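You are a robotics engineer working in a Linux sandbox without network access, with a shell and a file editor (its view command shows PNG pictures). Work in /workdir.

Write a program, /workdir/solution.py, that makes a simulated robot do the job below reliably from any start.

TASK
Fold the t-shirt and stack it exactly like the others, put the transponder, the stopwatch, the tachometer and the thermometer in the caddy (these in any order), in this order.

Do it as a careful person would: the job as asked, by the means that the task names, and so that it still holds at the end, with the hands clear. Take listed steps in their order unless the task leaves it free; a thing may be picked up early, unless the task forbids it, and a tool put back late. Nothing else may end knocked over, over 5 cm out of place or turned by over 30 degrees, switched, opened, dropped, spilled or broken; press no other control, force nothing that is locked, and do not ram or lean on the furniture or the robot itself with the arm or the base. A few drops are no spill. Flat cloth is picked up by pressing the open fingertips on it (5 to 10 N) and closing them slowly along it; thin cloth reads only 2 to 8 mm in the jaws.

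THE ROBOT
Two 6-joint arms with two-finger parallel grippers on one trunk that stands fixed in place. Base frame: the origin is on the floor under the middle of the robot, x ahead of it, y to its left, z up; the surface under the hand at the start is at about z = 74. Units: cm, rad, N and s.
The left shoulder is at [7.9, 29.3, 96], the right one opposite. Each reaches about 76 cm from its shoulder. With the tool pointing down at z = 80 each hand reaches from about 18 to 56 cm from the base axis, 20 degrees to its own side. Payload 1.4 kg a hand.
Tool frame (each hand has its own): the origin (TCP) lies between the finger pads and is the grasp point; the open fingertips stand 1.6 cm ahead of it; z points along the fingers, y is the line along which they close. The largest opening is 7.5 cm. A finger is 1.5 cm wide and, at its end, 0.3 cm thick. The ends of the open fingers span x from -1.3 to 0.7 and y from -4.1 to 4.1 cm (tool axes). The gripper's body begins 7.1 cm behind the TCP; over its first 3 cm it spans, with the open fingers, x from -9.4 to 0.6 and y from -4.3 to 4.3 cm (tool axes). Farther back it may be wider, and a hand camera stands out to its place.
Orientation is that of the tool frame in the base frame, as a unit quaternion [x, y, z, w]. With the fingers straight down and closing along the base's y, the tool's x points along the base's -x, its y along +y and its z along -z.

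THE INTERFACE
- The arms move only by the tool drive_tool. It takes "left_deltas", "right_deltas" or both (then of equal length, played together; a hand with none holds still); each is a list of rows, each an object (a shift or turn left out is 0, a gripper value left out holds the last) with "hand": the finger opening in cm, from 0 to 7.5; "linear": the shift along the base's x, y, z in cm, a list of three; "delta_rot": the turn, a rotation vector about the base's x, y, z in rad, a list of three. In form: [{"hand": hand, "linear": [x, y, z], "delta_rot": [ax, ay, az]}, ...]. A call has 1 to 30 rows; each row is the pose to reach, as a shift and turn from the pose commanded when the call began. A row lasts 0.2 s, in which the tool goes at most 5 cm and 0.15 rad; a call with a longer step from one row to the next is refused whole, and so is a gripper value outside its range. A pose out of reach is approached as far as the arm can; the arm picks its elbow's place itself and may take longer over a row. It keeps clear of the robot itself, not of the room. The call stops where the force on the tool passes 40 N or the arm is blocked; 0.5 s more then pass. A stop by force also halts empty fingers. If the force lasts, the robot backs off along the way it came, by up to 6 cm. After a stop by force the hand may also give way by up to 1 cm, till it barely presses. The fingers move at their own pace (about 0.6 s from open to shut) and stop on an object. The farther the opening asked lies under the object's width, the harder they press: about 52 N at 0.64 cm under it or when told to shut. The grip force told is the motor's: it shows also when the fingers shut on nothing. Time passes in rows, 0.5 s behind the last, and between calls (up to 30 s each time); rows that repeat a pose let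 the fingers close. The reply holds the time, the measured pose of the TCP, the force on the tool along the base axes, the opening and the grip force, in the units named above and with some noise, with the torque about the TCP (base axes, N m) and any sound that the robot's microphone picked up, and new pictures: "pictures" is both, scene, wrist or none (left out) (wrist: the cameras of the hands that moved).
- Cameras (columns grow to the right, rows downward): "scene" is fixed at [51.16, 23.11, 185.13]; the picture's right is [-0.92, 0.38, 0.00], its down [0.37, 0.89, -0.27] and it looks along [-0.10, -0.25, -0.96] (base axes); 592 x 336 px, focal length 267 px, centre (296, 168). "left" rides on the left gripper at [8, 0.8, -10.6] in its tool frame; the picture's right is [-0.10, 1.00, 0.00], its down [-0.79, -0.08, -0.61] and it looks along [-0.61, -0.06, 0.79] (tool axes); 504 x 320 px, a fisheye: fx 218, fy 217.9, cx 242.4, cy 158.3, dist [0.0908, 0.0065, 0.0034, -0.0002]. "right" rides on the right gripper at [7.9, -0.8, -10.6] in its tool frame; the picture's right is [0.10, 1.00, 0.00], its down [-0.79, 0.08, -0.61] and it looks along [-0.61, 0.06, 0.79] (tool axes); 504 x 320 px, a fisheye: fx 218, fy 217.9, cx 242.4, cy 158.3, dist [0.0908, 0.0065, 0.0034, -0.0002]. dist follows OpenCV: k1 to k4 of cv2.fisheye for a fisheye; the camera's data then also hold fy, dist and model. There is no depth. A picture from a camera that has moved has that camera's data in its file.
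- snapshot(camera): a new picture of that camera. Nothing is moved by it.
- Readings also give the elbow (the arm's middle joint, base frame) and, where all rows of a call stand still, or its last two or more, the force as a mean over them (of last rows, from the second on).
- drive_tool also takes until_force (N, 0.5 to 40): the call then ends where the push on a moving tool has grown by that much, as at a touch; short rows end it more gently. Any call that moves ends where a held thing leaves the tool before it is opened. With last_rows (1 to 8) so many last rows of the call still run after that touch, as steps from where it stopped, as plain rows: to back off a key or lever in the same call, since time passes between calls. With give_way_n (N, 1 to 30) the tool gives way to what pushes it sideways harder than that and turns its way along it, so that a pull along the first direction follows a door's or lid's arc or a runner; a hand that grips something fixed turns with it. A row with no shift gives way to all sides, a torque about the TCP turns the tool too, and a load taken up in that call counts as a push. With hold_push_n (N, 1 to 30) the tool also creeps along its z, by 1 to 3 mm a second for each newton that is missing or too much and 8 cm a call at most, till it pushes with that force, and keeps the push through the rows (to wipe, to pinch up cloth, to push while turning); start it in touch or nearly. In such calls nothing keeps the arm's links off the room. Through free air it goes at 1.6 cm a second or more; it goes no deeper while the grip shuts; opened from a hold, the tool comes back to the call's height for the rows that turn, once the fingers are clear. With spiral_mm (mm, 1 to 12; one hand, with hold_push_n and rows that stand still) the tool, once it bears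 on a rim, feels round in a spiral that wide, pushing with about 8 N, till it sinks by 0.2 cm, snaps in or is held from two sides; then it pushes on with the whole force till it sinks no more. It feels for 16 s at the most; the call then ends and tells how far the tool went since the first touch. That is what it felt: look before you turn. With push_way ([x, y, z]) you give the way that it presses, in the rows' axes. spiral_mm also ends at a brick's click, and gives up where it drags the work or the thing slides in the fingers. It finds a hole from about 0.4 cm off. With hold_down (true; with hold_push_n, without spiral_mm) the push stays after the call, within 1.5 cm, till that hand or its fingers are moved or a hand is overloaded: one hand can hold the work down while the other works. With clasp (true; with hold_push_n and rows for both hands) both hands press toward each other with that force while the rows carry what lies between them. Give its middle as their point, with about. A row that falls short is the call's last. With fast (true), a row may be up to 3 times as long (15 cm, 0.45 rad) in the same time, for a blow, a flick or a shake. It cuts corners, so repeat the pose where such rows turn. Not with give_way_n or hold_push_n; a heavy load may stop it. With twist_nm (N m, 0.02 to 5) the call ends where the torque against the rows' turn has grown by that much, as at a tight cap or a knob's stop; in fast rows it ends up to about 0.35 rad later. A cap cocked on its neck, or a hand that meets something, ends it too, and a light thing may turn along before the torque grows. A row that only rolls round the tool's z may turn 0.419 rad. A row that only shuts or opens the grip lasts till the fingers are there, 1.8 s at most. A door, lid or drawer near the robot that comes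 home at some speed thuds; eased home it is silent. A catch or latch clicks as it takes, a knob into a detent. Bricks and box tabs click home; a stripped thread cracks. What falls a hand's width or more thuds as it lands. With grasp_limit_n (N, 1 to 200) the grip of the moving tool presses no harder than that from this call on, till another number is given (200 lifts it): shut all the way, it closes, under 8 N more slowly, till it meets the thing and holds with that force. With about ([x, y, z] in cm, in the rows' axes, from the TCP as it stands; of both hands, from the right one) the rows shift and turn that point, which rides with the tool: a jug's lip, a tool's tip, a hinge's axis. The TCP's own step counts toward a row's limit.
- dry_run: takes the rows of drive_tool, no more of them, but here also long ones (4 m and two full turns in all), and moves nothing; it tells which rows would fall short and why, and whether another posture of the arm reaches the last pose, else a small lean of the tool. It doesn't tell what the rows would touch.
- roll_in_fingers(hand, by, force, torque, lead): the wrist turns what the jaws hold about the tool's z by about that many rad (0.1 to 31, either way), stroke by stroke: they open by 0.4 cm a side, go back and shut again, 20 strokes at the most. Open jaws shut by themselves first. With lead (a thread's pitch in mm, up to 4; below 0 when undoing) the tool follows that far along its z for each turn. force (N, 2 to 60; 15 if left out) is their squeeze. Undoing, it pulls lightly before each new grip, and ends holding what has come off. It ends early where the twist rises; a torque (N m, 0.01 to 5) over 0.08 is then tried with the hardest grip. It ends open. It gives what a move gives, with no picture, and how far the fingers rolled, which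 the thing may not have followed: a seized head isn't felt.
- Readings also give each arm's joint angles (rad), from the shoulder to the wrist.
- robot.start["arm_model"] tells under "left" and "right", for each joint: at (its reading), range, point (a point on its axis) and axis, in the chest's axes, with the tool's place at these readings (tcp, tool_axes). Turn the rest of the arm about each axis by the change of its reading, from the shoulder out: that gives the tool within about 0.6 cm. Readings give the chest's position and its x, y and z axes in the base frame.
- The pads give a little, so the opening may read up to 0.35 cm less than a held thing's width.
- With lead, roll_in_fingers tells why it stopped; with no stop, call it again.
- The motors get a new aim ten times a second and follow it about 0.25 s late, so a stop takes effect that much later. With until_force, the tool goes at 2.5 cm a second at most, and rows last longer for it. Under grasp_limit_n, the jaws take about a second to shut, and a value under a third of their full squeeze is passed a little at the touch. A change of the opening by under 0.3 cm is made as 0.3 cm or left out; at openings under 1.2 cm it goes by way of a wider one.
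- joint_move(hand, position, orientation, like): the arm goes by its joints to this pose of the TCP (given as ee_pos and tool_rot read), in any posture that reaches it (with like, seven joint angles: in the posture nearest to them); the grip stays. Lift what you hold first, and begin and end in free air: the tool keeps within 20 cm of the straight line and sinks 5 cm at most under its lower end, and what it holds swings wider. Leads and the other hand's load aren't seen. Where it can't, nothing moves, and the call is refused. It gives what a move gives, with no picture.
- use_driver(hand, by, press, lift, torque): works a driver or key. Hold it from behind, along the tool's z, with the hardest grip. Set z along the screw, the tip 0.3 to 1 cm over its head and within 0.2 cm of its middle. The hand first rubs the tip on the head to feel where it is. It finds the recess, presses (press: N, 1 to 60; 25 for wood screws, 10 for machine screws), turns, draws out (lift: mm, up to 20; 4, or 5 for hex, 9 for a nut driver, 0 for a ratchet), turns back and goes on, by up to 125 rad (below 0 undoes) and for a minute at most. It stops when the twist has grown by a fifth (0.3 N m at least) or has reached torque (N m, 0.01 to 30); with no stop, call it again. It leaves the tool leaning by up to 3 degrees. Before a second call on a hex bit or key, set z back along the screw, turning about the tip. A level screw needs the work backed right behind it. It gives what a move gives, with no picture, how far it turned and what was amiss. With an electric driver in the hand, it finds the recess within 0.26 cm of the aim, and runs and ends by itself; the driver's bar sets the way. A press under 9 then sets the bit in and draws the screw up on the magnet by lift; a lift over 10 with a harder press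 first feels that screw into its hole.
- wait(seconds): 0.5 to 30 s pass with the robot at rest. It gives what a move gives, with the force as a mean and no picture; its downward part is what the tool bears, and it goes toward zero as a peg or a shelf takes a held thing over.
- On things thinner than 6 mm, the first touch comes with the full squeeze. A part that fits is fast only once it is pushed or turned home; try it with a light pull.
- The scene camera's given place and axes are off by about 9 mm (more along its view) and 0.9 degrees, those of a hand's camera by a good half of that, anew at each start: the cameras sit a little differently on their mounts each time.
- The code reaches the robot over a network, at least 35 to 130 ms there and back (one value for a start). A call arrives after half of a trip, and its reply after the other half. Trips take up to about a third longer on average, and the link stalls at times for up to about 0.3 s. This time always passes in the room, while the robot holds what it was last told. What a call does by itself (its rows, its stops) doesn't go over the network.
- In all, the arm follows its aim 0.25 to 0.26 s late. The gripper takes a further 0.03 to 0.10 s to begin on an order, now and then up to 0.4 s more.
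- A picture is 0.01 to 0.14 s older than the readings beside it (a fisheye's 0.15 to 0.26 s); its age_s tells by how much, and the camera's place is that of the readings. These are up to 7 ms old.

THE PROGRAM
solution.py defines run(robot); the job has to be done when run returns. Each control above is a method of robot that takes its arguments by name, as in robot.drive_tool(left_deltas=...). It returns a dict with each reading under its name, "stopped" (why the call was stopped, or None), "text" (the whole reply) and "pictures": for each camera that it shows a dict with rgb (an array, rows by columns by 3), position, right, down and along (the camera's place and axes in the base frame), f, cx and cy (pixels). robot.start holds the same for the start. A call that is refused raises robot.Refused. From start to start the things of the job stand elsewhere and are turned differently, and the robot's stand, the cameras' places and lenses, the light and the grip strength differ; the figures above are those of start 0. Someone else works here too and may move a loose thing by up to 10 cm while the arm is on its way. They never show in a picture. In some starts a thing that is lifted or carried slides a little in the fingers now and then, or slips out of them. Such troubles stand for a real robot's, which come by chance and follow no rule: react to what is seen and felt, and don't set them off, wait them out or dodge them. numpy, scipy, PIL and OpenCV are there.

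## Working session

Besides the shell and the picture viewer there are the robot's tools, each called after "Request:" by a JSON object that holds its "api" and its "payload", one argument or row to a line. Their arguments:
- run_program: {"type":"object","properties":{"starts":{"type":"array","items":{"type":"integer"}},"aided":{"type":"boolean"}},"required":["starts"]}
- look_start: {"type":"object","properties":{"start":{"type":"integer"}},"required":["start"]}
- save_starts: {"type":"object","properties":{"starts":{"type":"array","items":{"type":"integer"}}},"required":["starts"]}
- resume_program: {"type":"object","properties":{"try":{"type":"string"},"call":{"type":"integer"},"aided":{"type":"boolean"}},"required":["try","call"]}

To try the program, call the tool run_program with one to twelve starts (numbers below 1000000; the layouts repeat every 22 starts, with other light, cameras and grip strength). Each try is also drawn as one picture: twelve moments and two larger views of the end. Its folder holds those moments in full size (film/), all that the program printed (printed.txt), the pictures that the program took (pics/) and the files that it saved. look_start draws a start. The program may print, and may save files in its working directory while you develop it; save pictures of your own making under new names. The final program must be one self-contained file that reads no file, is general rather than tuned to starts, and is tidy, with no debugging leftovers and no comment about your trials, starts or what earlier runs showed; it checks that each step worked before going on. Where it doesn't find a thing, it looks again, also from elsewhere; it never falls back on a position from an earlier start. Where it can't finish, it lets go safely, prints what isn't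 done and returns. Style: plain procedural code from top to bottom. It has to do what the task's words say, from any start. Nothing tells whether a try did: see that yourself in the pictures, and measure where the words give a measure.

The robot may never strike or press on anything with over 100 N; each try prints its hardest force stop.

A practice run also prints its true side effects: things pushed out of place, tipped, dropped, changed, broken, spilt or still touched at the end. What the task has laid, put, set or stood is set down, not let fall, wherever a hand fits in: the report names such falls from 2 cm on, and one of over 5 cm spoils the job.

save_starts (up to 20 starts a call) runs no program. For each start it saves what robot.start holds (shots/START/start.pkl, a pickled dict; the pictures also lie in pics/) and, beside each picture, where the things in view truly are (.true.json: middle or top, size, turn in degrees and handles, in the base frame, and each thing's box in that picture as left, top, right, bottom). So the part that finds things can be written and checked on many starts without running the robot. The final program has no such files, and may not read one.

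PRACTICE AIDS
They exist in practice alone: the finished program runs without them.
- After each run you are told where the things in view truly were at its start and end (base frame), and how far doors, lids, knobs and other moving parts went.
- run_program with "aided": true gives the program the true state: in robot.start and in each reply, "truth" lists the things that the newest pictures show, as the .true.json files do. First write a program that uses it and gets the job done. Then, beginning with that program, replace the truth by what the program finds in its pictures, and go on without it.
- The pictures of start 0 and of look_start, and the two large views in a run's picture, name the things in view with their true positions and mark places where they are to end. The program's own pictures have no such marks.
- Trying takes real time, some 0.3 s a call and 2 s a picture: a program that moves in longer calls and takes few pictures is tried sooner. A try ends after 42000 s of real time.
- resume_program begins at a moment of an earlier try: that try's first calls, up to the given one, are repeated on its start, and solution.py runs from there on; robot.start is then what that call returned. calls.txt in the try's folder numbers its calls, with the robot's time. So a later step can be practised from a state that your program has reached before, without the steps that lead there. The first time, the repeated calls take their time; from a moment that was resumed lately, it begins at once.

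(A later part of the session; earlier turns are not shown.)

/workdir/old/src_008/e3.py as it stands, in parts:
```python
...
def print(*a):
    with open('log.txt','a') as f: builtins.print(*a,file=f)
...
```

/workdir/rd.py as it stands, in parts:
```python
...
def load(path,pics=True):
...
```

```bash
cd /workdir; cat rd.py; cat src/d_cal.py; ls runs/026_start89; ls runs/026_start89/film | head -20
```

```text
import pickle,cv2,numpy as np
def load(path,pics=True):
    out=[]
    with open(path+'/log.pkl','rb') as f:
        while True:
            try: r=pickle.load(f)
            except EOFError: break
            if pics:
                for p in r['pictures'].values(): p['rgb']=cv2.imdecode(p['rgb'],cv2.IMREAD_UNCHANGED)
            out.append(r)
    return out
def shirt(r):
    for x in r.get('truth') or []:
        if 'own_corners' in x and x['name'].startswith('orange'): return x
# ---------------------------------------------------------------- finding things and calibrating the cameras

MARK_HEIGHT = {"transponder": 0.9, "stopwatch": 0.9, "tachometer": 1.0, "thermometer": 0.9, "print": 4.0}
MARK_AREA = {"transponder": (5, 30), "stopwatch": (9, 45), "tachometer": (9, 50), "thermometer": (7, 45),
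             "print": (35, 110)}
SHUT_TIP = np.array([0.6, 0.0, 1.6])


def on_table(point):
    return 14 < point[0] < 86 and -58 < point[1] < 70


def find_mark(picture, name, near=None, reach=14.0):
    """The outline, in the base frame, of an instrument or of the pile's print if it shows whole, else None."""
    rgb = balanced(picture)
    if name == "print":
        cloth = colour_mask(rgb, "cloth")
        mask = ndimage.binary_fill_holes(cloth) & ~cloth & (rgb.min(2) > 70)
    else:
        mask = morph(colour_mask(rgb, name), cv2.MORPH_CLOSE, max(150 / (picture["position"][2] - TABLE), 2))
    hidden = np.zeros(mask.shape, bool)
    if "dist" in picture:
        dark = patches(morph(cv2.blur(rgb, (3, 3)).max(2) < 62, cv2.MORPH_OPEN, 2), 500)
        hidden = morph(sum((patch for patch in dark if patch[-40:].any()), hidden), cv2.MORPH_DILATE, 4)
        hidden[:118] = False
    hidden[:2] = hidden[-2:] = hidden[:, :2] = hidden[:, -2:] = True
    background = np.any([np.ptp(rgb, axis=2) < 10 + 0.2 * rgb.max(2)]
                        + [colour_mask(rgb, other) for other in INSTRUMENTS if other != name], axis=0)
    for patch in patches(mask, 15):
        outline = on_level(picture, pixels_of(patch), TABLE + MARK_HEIGHT[name])[:, :2].astype(np.float32)
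        centre, area = hull_centre(outline), cv2.contourArea(cv2.convexHull(outline))
        around = morph(patch, cv2.MORPH_DILATE, 5) & ~morph(patch, cv2.MORPH_DILATE, 3)
        alone = name == "print" or background[around].mean() > 0.7
        if (MARK_AREA[name][0] < area < MARK_AREA[name][1] and on_table(centre) and alone and not hidden[patch].any()
                and (near is None or np.linalg.norm(centre - near[:2]) < reach)):
            return cv2.convexHull(outline)[:, 0]
    return None


def mark_place(name, outline):
    return np.append(hull_centre(outline), TABLE + MARK_HEIGHT[name])


def shut_tip_pixel(picture):
    """Where the shut fingers end in their own camera's picture."""
    window = cv2.GaussianBlur(balanced(picture).max(2), (0, 0), 1)[105:185, 215:270]
    fingers = patches(window < 0.5 * np.median(window[-8:, 15:40]) + 55)
    pixels = pixels_of(fingers[0]) if fingers else np.array([[27.0, 27.0]])
    return pixels[pixels[:, 1] < pixels[:, 1].min() + 2].mean(0) + [215, 105]


def corrected(picture, fix):
    """The picture with its camera where the calibration puts it."""
    if "side" not in picture:
        return moved_camera(picture, fix)
    (read, read_axes), (position, axes) = picture["tool"], true_tool(picture["side"], picture["joints"], fix)
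    camera = axes @ turn(fix[9:12]) @ read_axes.T @ camera_axes(picture)
    return dict(picture, position=position + axes @ ((picture["position"] - read) @ read_axes + fix[6:9]),
                right=camera[:, 0], down=camera[:, 1], along=camera[:, 2])


def calibrate(pictures, marks):
    """Errors of the scene camera's place and of each arm's joints and camera that make all pictures agree."""
    names, sightings = list(marks), []
    for picture in pictures:
        seen = {name: find_mark(picture, name, marks[name]) for name in names}
        seen = {names.index(name): mark_place(name, outline) for name, outline in seen.items() if outline is not None}
        if seen:
            sightings.append((picture, list(seen), project(picture, list(seen.values()))))
    own = {s: [picture for picture in pictures if picture.get("side") == s] for s in SIDES}
    tips = {s: np.median([shut_tip_pixel(picture) for picture in own[s]], 0) for s in SIDES}
    places = np.array([marks[name] for name in names])

    def split(x):
        return {"scene": x[:6], "left": x[6:21], "right": x[21:36]}

    def misfit(x, tolerance):
        fixes, points = split(x), places + np.pad(x[36:].reshape(-1, 2), ((0, 0), (0, 1)))
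        parts = [x[:3] / 0.7, x[3:6] / 0.01]
        for picture, which, pixels in sightings:
            error = project(corrected(picture, fixes[picture.get("side", "scene")]), points[which]) - pixels
            parts.append(tolerance * np.arcsinh(error.ravel() / (1.5 if "side" in picture else 0.5) / tolerance))
        for s in SIDES:
            position, axes = true_tool(s, own[s][0]["joints"], fixes[s])
            parts += [(project(corrected(own[s][0], fixes[s]), position + axes @ SHUT_TIP) - tips[s]) / 1.5,
                      fixes[s] / np.repeat([0.03, 0.05, 0.3, 0.006, 2], 3)]
            parts += [(true_tool(s, picture["joints"], fixes[s])[0] - picture["tool"][0]) / 0.4 for picture in own[s]]
        return np.concatenate(parts)

    x = np.zeros(36 + 2 * len(names))
    for tolerance in (5, 1):
        x = optimize.least_squares(misfit, x, args=(tolerance,), x_scale="jac", max_nfev=20).x
    return split(x)


def settle(rig, side):
    """Waits till the soft arm has stopped swinging."""
    for _ in range(6):
        position, axes = measured(rig, side)
        rig["reply"] = rig["robot"].wait(seconds=0.5)
        now = measured(rig, side)
        if np.linalg.norm(now[0] - position) < 0.1 and angle_between(axes, now[1]) < 0.006:
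            return


def raw_picture(rig, camera):
    if camera == "scene":
        return rig["robot"].snapshot(camera=camera)["pictures"][camera]
    settle(rig, camera)
    picture, tool = rig["robot"].snapshot(camera=camera)["pictures"][camera], measured(rig, camera)
    return dict(picture, side=camera, tool=tool, joints=joints_for(camera, *tool)[0])


def take_picture(rig, camera):
    return corrected(raw_picture(rig, camera), rig["fixes"][camera])

calls.txt
film
film.png
log.pkl
log.txt
pics
printed.txt
solution.py
00_0s.png
01_29s.png
02_63s.png
03_91s.png
04_124s.png
05_169s.png
06_212s.png
07_282s.png
08_375s.png
09_423s.png
10_453s.png
11_495s.png
```

```bash
cd /workdir; for s in 69 70 71 72 73 74 75 76 77 78 87 89; do echo == $s; grep -E "^(SET|ITEMS)" runs/026_start$s/log.txt | tail -9 | cut -c1-140; done
```

```text
== 69
ITEMS sto[55.3 49.9  3.1] tac[51.2 43.   2.8] the[59.6 36.6  0.1] tra[44.5 37.2  0.1] cad[28.2 42.2 -0. ]
SET True [31.8 38.2 74.7] [31.6 38.3 74.6]
ITEMS sto[55.3 49.8  3.1] tac[51.2 43.   2.8] the[59.6 36.6  0.1] tra[32.  38.4  1.5] cad[28.2 42.2 -0. ]
SET True [31.2 44.9 74.7] [30.9 44.9 74.6]
ITEMS sto[55.2 49.8  3.1] tac[51.2 43.   2.8] the[31.2 44.8  1.6] tra[32.  38.5  1.7] cad[28.3 42.2 -0. ]
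SET True [25.2 38.6 74.7] [25.  38.6 74.6]
ITEMS sto[25.7 38.9  1.6] tac[51.2 43.   2.8] the[31.5 44.8  1.5] tra[32.4 38.5  1.5] cad[28.6 42.2  0. ]
SET True [24.9 45.7 74.7] [24.9 45.9 74.6]
ITEMS sto[25.6 38.6  1.6] tac[25.3 45.5  1.6] the[31.6 44.9  1.5] tra[32.4 38.4  1.8] cad[28.6 42.2  0. ]
== 70
ITEMS sto[55.6 39.7  0.2] tac[42.7 31.3  1.5] the[50.7 26.9  3. ] tra[57.7 30.5  0. ] cad[28.6 32.3  0. ]
SET True [32.2 28.3 74.7] [32.4 28.3 74.7]
ITEMS sto[55.6 39.7  0.2] tac[42.7 31.3  1.5] the[50.7 26.9  3. ] tra[33.1 28.4  1.5] cad[28.7 32.3  0. ]
SET True [31.5 35.  74.7] [31.3 35.1 74.7]
ITEMS sto[55.6 39.7  0.2] tac[42.7 31.3  1.5] the[32.1 34.9  1.6] tra[33.1 28.4  1.5] cad[28.7 32.3  0. ]
SET True [25.4 28.7 74.7] [25.5 28.8 74.8]
ITEMS sto[26.1 28.8  1.6] tac[42.5 30.3  1.5] the[32.1 35.   1.5] tra[33.  28.4  1.5] cad[28.7 32.3  0. ]
SET True [24.9 35.6 74.7] [24.9 35.7 74.7]
ITEMS sto[26.1 28.7  1.6] tac[25.7 35.8  1.5] the[32.1 35.   1.5] tra[33.  28.4  1.5] cad[28.7 32.3  0. ]
== 71
ITEMS sto[59.8 41.   0.2] tac[47.5 54.5  0.2] the[50.2 39.6  0.2] tra[36.7 37.6  1.7] cad[33.2 41.4 -0. ]
SET True [35.9 44.  74.7] [35.8 44.  74.5]
ITEMS sto[59.8 41.1  0.2] tac[47.4 54.5  0.2] the[35.7 44.   1.7] tra[36.7 37.7  1.7] cad[33.2 41.4 -0. ]
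SET True [30.3 37.7 74.7] [30.2 37.5 74.6]
ITEMS sto[30.3 38.4  1.9] tac[47.5 54.5  0.2] the[35.7 44.   1.7] tra[36.7 37.7  1.7] cad[33.2 41.4 -0. ]
SET True [48.2 47.  74.3] [48.  46.8 74.2]
ITEMS sto[30.3 38.4  1.6] tac[48.2 45.3  1.7] the[35.7 44.   1.7] tra[36.7 37.8  1.7] cad[33.2 41.3 -0. ]
SET True [30.  44.6 74.7] [29.7 44.7 74.6]
ITEMS sto[30.3 38.4  1.6] tac[29.7 44.8  1.7] the[35.7 44.   1.7] tra[36.7 37.8  1.7] cad[33.2 41.3 -0. ]
== 72
ITEMS sto[54.4 34.7  3.1] tac[62.7 33.1  0.2] the[43.8 36.8  0.1] tra[32.9 33.3  1.6] cad[29.8 37.2 -0. ]
SET True [33.  39.6 74.7] [32.9 39.6 74.8]
ITEMS sto[54.4 34.7  0.3] tac[62.7 33.   0.2] the[33.1 39.3  1.6] tra[32.9 33.3  1.7] cad[29.8 37.2 -0. ]
SET True [26.9 33.5 74.7] [26.5 33.3 74.8]
ITEMS sto[26.4 33.6  1.6] tac[62.7 33.1  0.2] the[33.  39.3  1.6] tra[32.9 33.3  1.6] cad[29.8 37.2 -0. ]
SET True [55.8 33.3 74.3] [55.4 33.1 74.1]
ITEMS sto[26.4 33.6  1.6] tac[58.3 32.7  0. ] the[33.1 39.3  1.5] tra[32.9 33.3  1.6] cad[29.7 37.2 -0. ]
SET True [26.5 40.3 74.7] [26.5 40.2 75.1]
ITEMS sto[26.4 33.6  1.6] tac[26.5 40.5  1.6] the[33.1 39.4  1.6] tra[32.9 33.3  1.6] cad[29.7 37.2 -0. ]
== 73
ITEMS sto[50.8 48.8  3.1] tac[49.7 38.3  0.2] the[59.4 39.6  0.1] tra[37.9 29.2  0.2] cad[27.8 42.5  0. ]
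SET True [30.9 44.6 74.7] [30.8 44.6 74.8]
ITEMS sto[50.8 48.8  3.1] tac[49.7 38.3  0.2] the[30.8 44.6  1.6] tra[37.9 29.2  0.2] cad[27.6 42.6  0. ]
SET True [24.8 38.9 74.7] [24.8 39.  74.7]
ITEMS sto[24.7 39.5  1.6] tac[49.7 38.3  0.2] the[30.8 44.6  1.6] tra[38.  29.2  0.2] cad[27.6 42.6  0. ]
SET True [24.4 45.9 74.7] [25.1 45.4 74.6]
ITEMS sto[24.6 39.4  1.6] tac[25.3 45.7  1.6] the[30.8 44.6  1.6] tra[37.9 29.2  0.2] cad[27.6 42.6  0. ]
SET True [31.2 38.4 74.7] [31.1 38.4 74.6]
ITEMS sto[24.6 39.4  1.6] tac[25.2 45.8  1.6] the[30.8 44.7  1.6] tra[31.1 38.3  1.6] cad[27.6 42.6  0. ]
== 74
ITEMS sto[47.6 40.1  1.1] tac[47.5 31.5  1.6] the[59.8 28.2  0.2] tra[53.6 33.9  3.1] cad[28.5 31.3 -0. ]
SET True [32.1 27.3 74.7] [31.9 27.2 74.5]
ITEMS sto[47.6 40.1  0.8] tac[47.4 31.5  1.6] the[59.8 28.1  0.2] tra[32.  26.9  1.5] cad[28.5 31.3 -0. ]
SET True [31.7 33.9 74.7] [31.3 33.8 74.6]
ITEMS sto[47.6 40.1  0.8] tac[47.5 31.5  1.6] the[31.4 33.5  1.6] tra[32.  27.   1.6] cad[28.5 31.3 -0. ]
SET True [25.6 28.  74.7] [25.3 28.  74.7]
ITEMS sto[25.4 28.6  1.2] tac[47.5 31.5  1.6] the[31.4 33.5  1.6] tra[32.1 27.   1.5] cad[28.5 31.3 -0. ]
SET True [27.3 34.9 74.7] [27.1 35.  74.7]
ITEMS sto[25.4 27.9  1.1] tac[27.  34.   1.7] the[31.4 33.2  1.5] tra[31.8 26.8  1.6] cad[28.5 31.3 -0. ]
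== 75
SET True [30.9 44.4 74.7] [30.7 44.4 74.6]
ITEMS sto[43.4 45.6  3.1] tac[43.8 53.6  2.1] the[31.3 44.4  1.5] tra[31.6 37.8  1.5] cad[28.  41.8 -0. ]
SET True [24.7 38.3 74.7] [24.6 38.3 74.6]
ITEMS sto[25.7 39.1  2. ] tac[43.8 53.5  2.1] the[31.3 44.4  1.5] tra[31.7 37.9  1.5] cad[28.  41.8 -0. ]
ITEMS sto[25.6 39.   2. ] tac[43.7 53.6  2.1] the[31.2 44.5  1.6] tra[31.7 37.9  1.5] cad[28.  41.8 -0. ]
SET True [44.  47.4 74.3] [43.8 47.3 74.6]
ITEMS sto[25.6 39.1  0.6] tac[46.6 47.6  0.3] the[31.2 44.4  1.6] tra[31.7 37.9  1.5] cad[28.  41.8 -0. ]
SET True [23.2 45.3 74.7] [23.2 45.4 74.8]
ITEMS sto[25.6 39.2  0.8] tac[23.5 45.4  1.5] the[31.2 44.4  1.6] tra[31.6 37.8  1.5] cad[27.9 41.7 -0. ]
== 76
ITEMS sto[44.5 51.   0.8] tac[67.1 47.7  2.3] the[53.  44.9  0.1] tra[32.3 43.   1.5] cad[28.6 47.3 -0. ]
SET True [31.6 49.8 74.7] [31.4 49.8 74.7]
ITEMS sto[44.5 51.   0.8] tac[67.1 47.7  2.3] the[32.1 49.5  1.6] tra[32.3 43.   1.6] cad[28.6 47.3 -0. ]
SET True [25.4 44.  74.7] [25.3 44.1 74.5]
ITEMS sto[26.  43.8  1.6] tac[67.1 47.7  2.3] the[32.2 49.5  1.6] tra[32.4 43.   1.7] cad[28.8 47.3 -0. ]
SET True [52.8 47.2 74.3] [52.9 47.4 74.8]
ITEMS sto[26.  43.8  1.6] tac[55.4 47.4  0.1] the[32.2 49.5  1.6] tra[32.5 43.   1.6] cad[28.8 47.3 -0. ]
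SET True [25.1 50.8 74.7] [25.  50.7 74.8]
ITEMS sto[26.  43.7  1.6] tac[25.7 50.2  1.6] the[32.2 49.5  1.6] tra[32.4 43.   1.5] cad[28.8 47.3 -0. ]
== 77
ITEMS sto[69.4 28.   3.1] tac[43.6 42.8  2.2] the[31.3 34.2  1.6] tra[31.7 27.8  1.6] cad[28.1 32.1 -0. ]
SET True [56.1 29.4 74.3] [55.9 29.5 74.5]
ITEMS sto[56.4 29.2  3.1] tac[43.7 42.8  2.2] the[31.3 34.2  1.6] tra[31.6 27.7  1.5] cad[28.1 32.1  0. ]
SET True [43.1 37.4 74.3] [43.4 37.5 74.1]
ITEMS sto[56.4 29.1  3.1] tac[43.7 36.9  0.1] the[31.3 34.2  1.6] tra[31.6 27.7  1.6] cad[28.1 32.1  0. ]
SET True [25.2 28.6 74.7] [25.  28.6 74.7]
ITEMS sto[25.3 28.8  1.6] tac[43.6 37.   0.1] the[31.3 34.2  1.6] tra[31.6 27.7  1.6] cad[28.1 32.1  0. ]
SET True [24.7 35.8 74.7] [24.7 35.8 74.7]
ITEMS sto[25.3 28.7  1.6] tac[24.9 35.3  1.6] the[31.3 34.2  1.6] tra[31.6 27.7  1.6] cad[28.1 32.1  0. ]
== 78
SET True [27.8 38.7 74.7] [27.5 38.8 74.8]
ITEMS sto[44.6 38.2  1.1] tac[64.4 41.9  0. ] the[27.6 39.7  1.5] tra[31.6 34.   2.2] cad[27.8 36.7  0. ]
SET True [24.8 31.8 74.7] [24.6 31.8 75.2]
ITEMS sto[24.9 32.   1.6] tac[62.9 42.2  0.1] the[27.7 39.1  1.6] tra[31.7 34.2  2.2] cad[27.8 36.7  0. ]
ITEMS sto[24.9 32.   1.6] tac[64.4 42.3  0.2] the[27.7 39.1  1.6] cad[27.8 36.7  0. ]
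SET True [54.8 40.4 74.3] [54.5 40.5 74.3]
ITEMS sto[24.9 32.   1.6] tac[55.9 41.4  0.4] the[27.7 39.2  1.6] tra[31.6 34.3  2.2] cad[27.8 36.7  0. ]
SET True [23.1 39.2 74.7] [22.9 39.1 74.7]
ITEMS sto[24.4 32.1  1.6] tac[22.6 40.1  1.6] the[27.8 39.3  1.6] tra[31.  33.   1.6] cad[27.8 36.7  0. ]
== 87
ITEMS sto[59.9 36.7  2.9] tac[51.2 34.1  1.7] the[44.9 28.3  0. ] tra[32.8 28.6  1.6] cad[28.9 32.6 -0. ]
ITEMS sto[59.9 36.7  2.7] tac[53.8 26.5  1.8] the[44.9 28.3  0. ] tra[32.8 28.6  1.6] cad[28.8 32.6 -0. ]
SET True [31.6 35.1 74.7] [31.4 35.1 74.5]
ITEMS sto[59.9 36.8  2.9] tac[53.9 26.5  1.8] the[32.5 34.8  1.6] tra[32.8 28.6  1.6] cad[28.9 32.6 -0. ]
SET True [25.3 29.2 74.7] [25.2 29.3 75.1]
ITEMS sto[25.8 29.5  1.6] tac[53.9 26.5  1.7] the[32.5 34.8  1.6] tra[32.8 28.6  1.5] cad[28.9 32.6 -0. ]
ITEMS sto[25.8 29.5  1.7] tac[58.1 26.   1.8] the[32.5 34.8  1.6] tra[32.9 28.6  1.6] cad[28.9 32.6 -0. ]
SET True [24.6 36.3 74.7] [24.4 36.5 74.7]
ITEMS sto[25.5 29.7  1.6] tac[24.9 36.3  1.6] the[31.9 35.3  1.6] tra[32.3 29.   1.9] cad[28.9 32.6 -0. ]
== 89
ITEMS sto[45.4 29.8  2.9] tac[53.9 36.1  2. ] the[60.3 27.7  0. ] tra[40.3 36.4  0. ] cad[27.2 31.4  0. ]
SET True [30.8 27.5 74.7] [30.7 27.6 74.7]
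ITEMS sto[45.4 29.8  3. ] tac[53.9 36.1  2. ] the[60.3 27.7  0. ] tra[30.9 27.2  1.6] cad[27.2 31.4  0. ]
SET True [30.2 34.1 74.7] [30.2 34.1 74.7]
ITEMS sto[45.4 29.8  2.9] tac[53.9 36.1  2. ] the[30.4 33.7  1.6] tra[30.9 27.2  1.6] cad[27.2 31.4  0. ]
SET True [24.3 28.  74.7] [24.2 28.3 74.7]
ITEMS sto[25.2 28.8  2.5] tac[53.9 36.1  2. ] the[30.3 33.7  1.6] tra[30.9 27.2  1.6] cad[27.2 31.4  0. ]
SET True [22.  35.  74.7] [22.9 34.4 74.9]
ITEMS sto[24.6 27.5  1.6] tac[23.4 33.2  1.7] the[30.3 33.9  1.6] tra[30.7 27.3  1.6] cad[27.1 31.5  0. ]
```

```bash
cd /workdir; cat > a1.py <<'E'
import sys,cv2,numpy as np
from rd import load
tiles=[]
for s in (89,74,75,78,71,73):
    L=[r for r in load(f'runs/026_start{s}',False) if 'fill_caddy/look_at_instruments' in r['who'] and 'scene' in r['pictures']]
    row=[]
    for r in L[-4:]:
        p=r['pictures']['scene']; im=cv2.imdecode(p['rgb'],cv2.IMREAD_UNCHANGED)
        c=r['rig']['boxes']['caddy']
        d=np.array([c[0],c[1],75])-p['position']; x=d@p['right']/(d@p['along'])*p['f']+p['cx']; y=d@p['down']/(d@p['along'])*p['f']+p['cy']
        x,y=int(x),int(y); im=cv2.copyMakeBorder(im,50,50,50,50,0)
        t=cv2.resize(im[y+10:y+90,x+10:x+90],None,fx=3,fy=3,interpolation=cv2.INTER_CUBIC); cv2.putText(t,f"{s} #{r['n']}",(3,14),0,0.5,(255,255,0),1)
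        row.append(t)
    tiles.append(np.hstack(row))
im=np.hstack([np.vstack(tiles[:3]),np.vstack(tiles[3:])])
cv2.imwrite('v/a1.png',im[...,::-1])
E
python a1.py
```

```text
(no output)
```

View /workdir/v/a1.png

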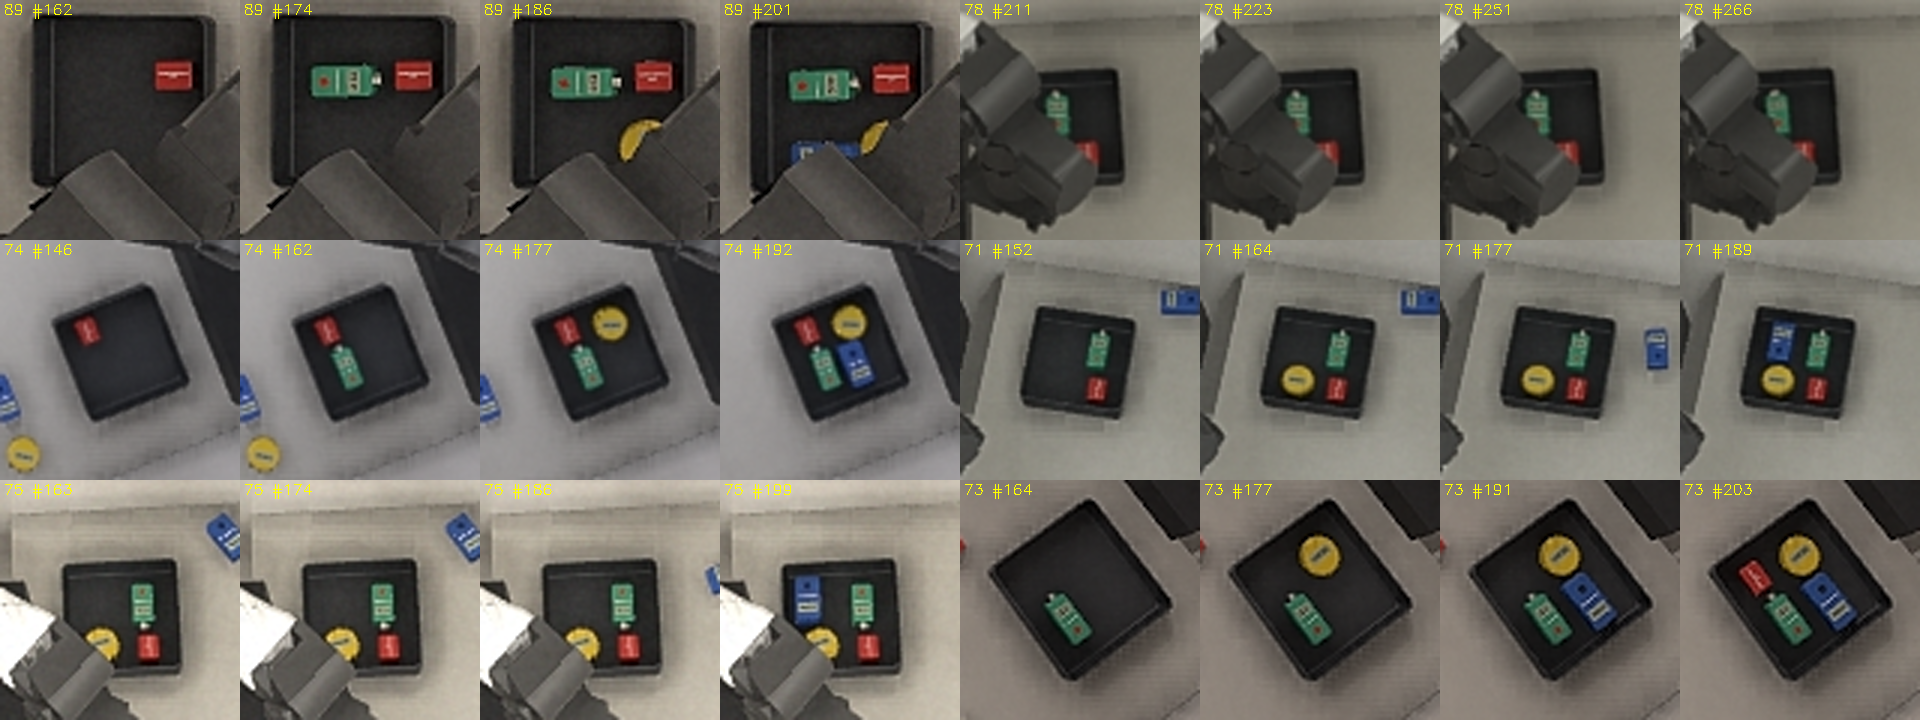

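```bash
cd /workdir; grep -n -B6 -A8 "blocked\|leant" runs/026_start73/log.txt | cut -c1-420 | head -60; grep BOX runs/026_start73/log.txt; python - <<'E'
from rd import load
L=load('runs/026_start73',False)
for r in L:
    if r.get('stopped') or 'on something' in r['text']: print(r['n'],r['who'],r['text'][:900])
E
```

```text
252-GRIP tachometer (array([49.7, 38.4, 74.3]), [0.0, 0.0, -1.0], 0.0, 0, 6.0)
253-#181 t=391.9 real=3163 fill_caddy/take_instrument L[50.1 38.2 80.2] F[1 0 0] g6.0/0 
254-#182 t=394.0 real=3165 fill_caddy/take_instrument/touch_down L[49.9 38.2 75.6] F[-2  1  0] g6.0/0 
255-#183 t=396.3 real=3167 fill_caddy/take_instrument L[49.9 38.3 75.6] F[2 1 1] g3.33/28 
256-#184 t=397.9 real=3169 fill_caddy/take_instrument L[49.7 38.4 79.8] F[-1  0 -2] g3.33/28 
257-TAKEN tachometer True
258:#185 t=403.3 real=3176 fill_caddy/set_down L[24.5 46.2 81.5] F[2 0 0] g3.33/28  !! ['the left forearm leant on something, up to 7 N']
259:#186 t=404.7 real=3178 fill_caddy/set_down/touch_down L[24.7 46.5 80.3] F[0 0 1] g3.33/27  !! ['the left forearm leant on something, up to 16 N', 'stopped in row 4 (left hand): the arm was blocked; the commanded pose is now the measured one']
260-#187 t=405.9 real=3179 fill_caddy/set_down L[24.9 45.8 81.2] F[ 0  0 -1] g3.33/28 
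261-#188 t=408.2 real=3182 fill_caddy/set_down/touch_down L[25.2 46.  76.1] F[-3 -2  3] g3.33/28 
262-SET True [24.4 45.9 74.7] [25.1 45.4 74.6]
263-#189 t=411.6 real=3186 fill_caddy/open_and_rise L[30.  45.8 89.9] F[-2 -2 -1] g4.73/0 
264-#190 t=415.2 real=3188 fill_caddy/look_at_instruments/overview/withdraw L[ 21.   14.1 103. ] F[-1  2 -2] g0.0/40 R[ 21.2 -14.1 102.9] F[1 0 0] g0.0/44 
265-#191 t=None real=3189 fill_caddy/look_at_instruments 
266-ITEMS sto[24.6 39.4  1.6] tac[25.3 45.7  1.6] the[30.8 44.6  1.6] tra[37.9 29.2  0.2] cad[27.6 42.6  0. ]
267-GRIP transponder (array([37.9, 29.2, 74.3]), [0.0, 0.0, -1.0], 0.0, 0, 5.2)
BOX pla[4. 0. 0.] bou[50.  79.5  0. ] tra[41.5 33.8  0.9] sto[50.8 48.8  1.3] tac[49.8 38.3  0.2] the[54.5 29.9  1.4] pil[ 29.8 -33.4   0. ] cad[27.7 42.5  0. ] bas[ 63.1 -30.6   0.2] middle 5.7
185 fill_caddy/set_down t: 403.3
left_ee_pos: [24.53, 46.19, 81.45]
left_tool_rot: [-0.691, 0.723, 0.002, 0.002]
left_ft_force: [2.2, -0.1, 0.1]
left_wrist_torque: [0.01, 0.04, 0.0]
left_finger_gap: 3.33
left_finger_force: 28.3
left_joint angles: [-0.831, 0.243, 0.0, 2.264, 0.632, 1.576, 0.695]
left_elbow: [11.6, 36.09, 121.61]
right_ee_pos: [21.14, -14.05, 102.9]
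right_tool_rot: [-0.249, 0.968, 0.008, 0.015]
right_ft_force: [-0.3, -0.8, 0.1]
right_wrist_torque: [0.03, -0.01, -0.04]
right_finger_gap: 0.0
right_finger_force: 43.7
right_joint angles: [0.761, -0.052, 0.0, 1.676, 1.485, 1.571, 0.258]
right_elbow: [6.4, -29.59, 122.39]
left joints allow a turn about the tool's z of: [2.967, -1.396]
the left forearm leant on something, up to 7 N
chest position: [-0.0, 0.01, 95.99]
chest axes: [[1.0, 0.0, 0.0], [0.0, 1.0, 0.0001], [0.0, -0.0001, 1.0]]
186 fill_caddy/set_down/touch_down t: 404.7
left_ee_pos: [24.69, 46.45, 80.29]
left_tool_rot: [-0.688, 0.725, 0.005, 0.012]
left_ft_force: [0.4, -0.2, 0.6]
left_wrist_torque: [-0.01, -0.02, 0.02]
left_finger_gap: 3.33
left_finger_force: 27.2
left_joint angles: [-0.829, 0.267, 0.0, 2.286, 0.564, 1.58, 0.689]
left_elbow: [12.1, 36.61, 121.51]
right_ee_pos: [21.18, -14.05, 102.93]
right_tool_rot: [-0.249, 0.968, 0.009, 0.016]
right_ft_force: [0.2, 0.0, 0.6]
right_wrist_torque: [-0.03, 0.01, 0.01]
right_finger_gap: 0.0
right_finger_force: 44.4
right_joint angles: [0.761, -0.052, 0.0, 1.676, 1.484, 1.573, 0.258]
right_elbow: [6.4, -29.59, 122.39]
left joints allow a turn about the tool's z of: [2.967, -1.396]
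the left forearm leant on something, up to 16 N
chest position: [-0.0, 0.02, 95.99]
chest axes: [[1.0, 0.0, 0.0], [0.0, 1.0, 0.0001], [0.0, -0.0001, 1.0]]
stops so far: 1
stopped in row 4 (left hand): the arm was blocked;
```

```bash
cd /workdir; grep -h "!!" runs/026_start*/log.txt | cut -c1-330 | head -40
```

```text
#171 t=442.7 real=4490 stack_strip/pinch_middle/pinch R[51.3 12.3 77.7] F[2 2 1] g2.44/1  !! ['stopped in row 4 (right hand): the held thing left the tool; the commanded pose is now the measured one']
#17 t=17.9 real=19 survey L[46.  22.4 86.8] F[-5  1 -2] g0.0/41 R[ 32.  -32.4  93.7] F[0 0 1] g0.0/42  !! ['stopped in row 9 (left hand): the arm was blocked; the commanded pose is now the measured one']
#185 t=403.3 real=3176 fill_caddy/set_down L[24.5 46.2 81.5] F[2 0 0] g3.33/28  !! ['the left forearm leant on something, up to 7 N']
#186 t=404.7 real=3178 fill_caddy/set_down/touch_down L[24.7 46.5 80.3] F[0 0 1] g3.33/27  !! ['the left forearm leant on something, up to 16 N', 'stopped in row 4 (left hand): the arm was blocked; the commanded pose is now the measured one']
#171 t=399.7 real=3089 fill_caddy/take_instrument L[44.  53.2 80.3] F[-3 -1 -1] g0.1/0  !! ['stopped in row 6 (left hand): the held thing left the tool; the commanded pose is now the measured one']
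#196 t=478.8 real=3921 fill_caddy/set_down/touch_down L[21.9 34.7 78.8] F[0 0 3] g3.35/28  !! ['stopped in row 18 (left hand): the force on the tool passed its limit at 44 N (the readings are from after the stop); the commanded pose is now the measured one']
```

```bash
cd /workdir; cat q20.py; cat y6.py; export OMP_NUM_THREADS=1; python q20.py 026
```

```text
# strips and how they ended on the pile (scene view and the two last wrist views)
from view6 import *
import glob
ims=[]
for run in sys.argv[1:2]:
  for d in sorted(glob.glob(f'runs/{run}_start*'),key=lambda d:int(d.split('start')[1])):
    st=int(d.split('start')[1]); txt=open(d+'/log.txt').read()
    if 'JUTS' not in txt or sys.argv[2:] and str(st) not in sys.argv[2:]: continue
    rig,S=states(run,st); P=np.array(rig['boxes']['pile']); last=None; L=load(d)
    for n,s in S.items():
        if 'look_at_shirt' in s['who']: last=n
        if s['who']=='lies_neatly':
            rest=txt[txt.index(f'#{n} '):]; e=re.search(r'^END (\w+)',rest,re.M).group(1)
            im,to=canvas(rig,S[last]['pic'],5,75.2,None,26,62,30)
            a=cv2.resize(np.ascontiguousarray(np.rot90(im,-1)),(180,300)); cv2.putText(a,f"{run}:{st}#{last}",(3,15),0,0.5,(0,0,0))
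            im,to=canvas(rig,s['pic'],300/36,80.5,P[1],P[0]-18,P[0]+18,18); im=im[:300,:300].copy(); cv2.polylines(im,[np.array([to(q) for q in placed(P,CORNERS*[12.2,10.75])])],True,(0,255,0))
            cv2.putText(im,f"#{n} {e}",(3,15),0,0.5,(0,255,255))
            w=[r['pictures']['right']['rgb'][:240,:,::-1] for r in L[:n] if 'right' in r['pictures']][-2:]
            ims.append(np.hstack([a,im,cv2.resize(w[0][:,50:260],(240,300)),cv2.resize(w[1][:,215:425],(240,300))]))
sheet(ims,2)
# per stacking: flat shirt before the fold, strip, pinches, hanging, result
from view6 import *
import glob
NECK26={69:(40.3,-28.9,30.1,-32.8,-89),70:(41.8,-39.3,30.1,-42.8,-89),71:(48.6,-32.9,37.8,-32,-87),72:(42.1,-37.3,32,-37.2,-94),73:(40.7,-30.9,29.8,-32.5,-89),74:(41.7,-43.2,29,-42.2,-88),75:(41.7,-33.5,31.1,-33,-91),76:(40.7,-14.2,30.6,-21,-87),77:(41.7,-38,29.7,-39.5,-91),78:(40.8,-28.9,30.1,-33.9,-85),87:(40.3,-36.7,30.7,-40.3,-86),89:(41.6,-36.8,28.9,-39.6,-89)}
def ppose(pts):
    m=cv2.moments(cv2.convexHull(np.asarray(pts,np.float32))); return np.array([m['m10']/m['m00'],m['m01']/m['m00'],0.5*np.arctan2(2*m['mu11'],m['mu20']-m['mu02'])])
def whitepose(white,frame):
    p=patches(white&(np.linalg.norm(PLAN-placed(frame,PRINT_MIDDLE),axis=2)<10))
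    return ppose(seen_from(frame,PLAN[p[0]])) if p else np.full(3,np.nan)
out=[]
for run in sys.argv[1:]:
  for d in sorted(glob.glob(f'runs/{run}_start*'),key=lambda d:int(d.split('start')[1])):
    st=int(d.split('start')[1]); txt=open(d+'/log.txt').read()
    if 'JUTS' not in txt: continue
    rig,S=states(run,st); rig=dict(rig); P=np.array(rig['boxes']['pile']); L=load(d,False); looks=[]
    def tips(r): return {s:true_tip(dict(rig,reply=r),s) for s in SIDES}
    ends=[n for n,s in S.items() if s['who'] in('lies_neatly','square_up')]
    for n,s in S.items():
        if 'look_at_shirt' in s['who']: looks.append(n)
        if n in ends:
            m,w=shirt_mask(rig,S[looks[-1]]['pic'],1.2); fr,_=read_strip(rig,m,w); E=edges_of(m,fr); sp=whitepose(w,fr)
            loc,mis=fit_stretch(m,NECK,8,rig['place']); sn=(seen_from(fr,placed(loc,NECK))-NECK)[0]
            m0,w0=shirt_mask(rig,S[looks[-2]]['pic'],.5)
            fp=[r for r in L[looks[-2]:looks[-1]] if r['who'].endswith('/pinch')][-1]; t=tips(fp)
            gl=np.array([*t['right'][:2],angle_of(t['left']-t['right'])-np.pi/2]); f0=match_shirt(m0,rig['place'][2])[0]
            pp=patches(w0)[0]; flat=ppose(seen_from(gl,PLAN[pp])); l0=fit_stretch(m0,NECK,10.5,f0)[0]; fn_=seen_from(gl,placed(l0,NECK))[0]
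            seg=L[looks[-1]:n]; pin=[r for r in seg if r['who'].endswith('pinch_middle/pinch')]
            pr=seen_from(fr,tips([r for r in pin if 'right_deltas' in r['args']][-1])['right']); pl=seen_from(fr,tips(pin[-1])['left'])
            g=[r for r in seg if r['who']=='stack_strip/glide']; h=tips(g[-2]); hl,hr=seen_from(P,h['left']),seen_from(P,h['right'])
            o=None
            for k in [n]+[k for k in S if k>n and 'print_offset' in S[k]['who']][:1]:
                if o is None: o=find_mark(S[k]['pic'],'print',P); pic=S[k]['pic']
            if o is not None:
                q=seen_from(P,on_level(pic,project(pic,np.insert(o,2,78,axis=1)),PRINT_LEVEL)); q=ppose(q[:,::-1]*[-1,1]); q[0]*=-1
            else: q=np.full(3,np.nan)
            rest=txt[txt.index(f'#{n} '):]; e=re.search(r'^END.*',rest,re.M).group(0); nk=np.nan
            if 'N[' in e:
                N=np.array(re.search(r'N\[(.*?)\]',e).group(1).split(),float); T=re.findall(r'\(\[([-\d.]+), ([-\d.]+), 77.1\], ([-\d.]+)',e)
                if T: T=np.array(T[0],float); nk=seen_from(np.array([T[0],T[1],np.radians(T[2]+90)]),N)[1]
            elif n==ends[-1] and run=='026': v=NECK26[st]; nk=seen_from(np.array([v[2],v[3],np.radians(v[4]+90)]),np.array(v[:2]))[1]
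            part=txt[txt.index(f'#{looks[-1]} '):txt.index(f'#{n} ')]; b=re.findall(r'^BULGE \[0, -?1\] \[ *([-\d.]+)',part,re.M)[:2] or (re.findall(r'^BULGES \[(.*)\]',part,re.M) or ['nan nan nan'])[0].split()[::2]
            row=dict(id=f'{run}:{st}#{n}',flatP=flat[0],flatA=np.degrees(flat[2]),flatN=fn_,stripP=sp[0],stripA=np.degrees(sp[2]),stripN=sn,wid=(E[1]-E[0])[3],ban=(E.mean(0)[[0,-1]].mean()-E.mean(0)[3]),dv=pl[1]-pr[1],vm=(pl[1]+pr[1])/2,dz=h['left'][2]-h['right'][2],hy=(hl[1]+hr[1])/2,dx=hl[0]-hr[0],span=hl[1]-hr[1]-np.linalg.norm(pl-pr),py=q[0],px=q[1],pA=np.degrees(q[2]),neck=nk,jl=float(b[0]),jr=float(b[1]),cre=10*crease_depth(rig,s['pic']))
            if not out: print(*[f'{k:>6}' if k!='id' else ' '*11 for k in row])
            out.append(row); print(*[f'{v:6.1f}' if k!='id' else f'{v:11}' for k,v in row.items()])
pickle.dump(out,open('v/y6.pkl','wb'))
```

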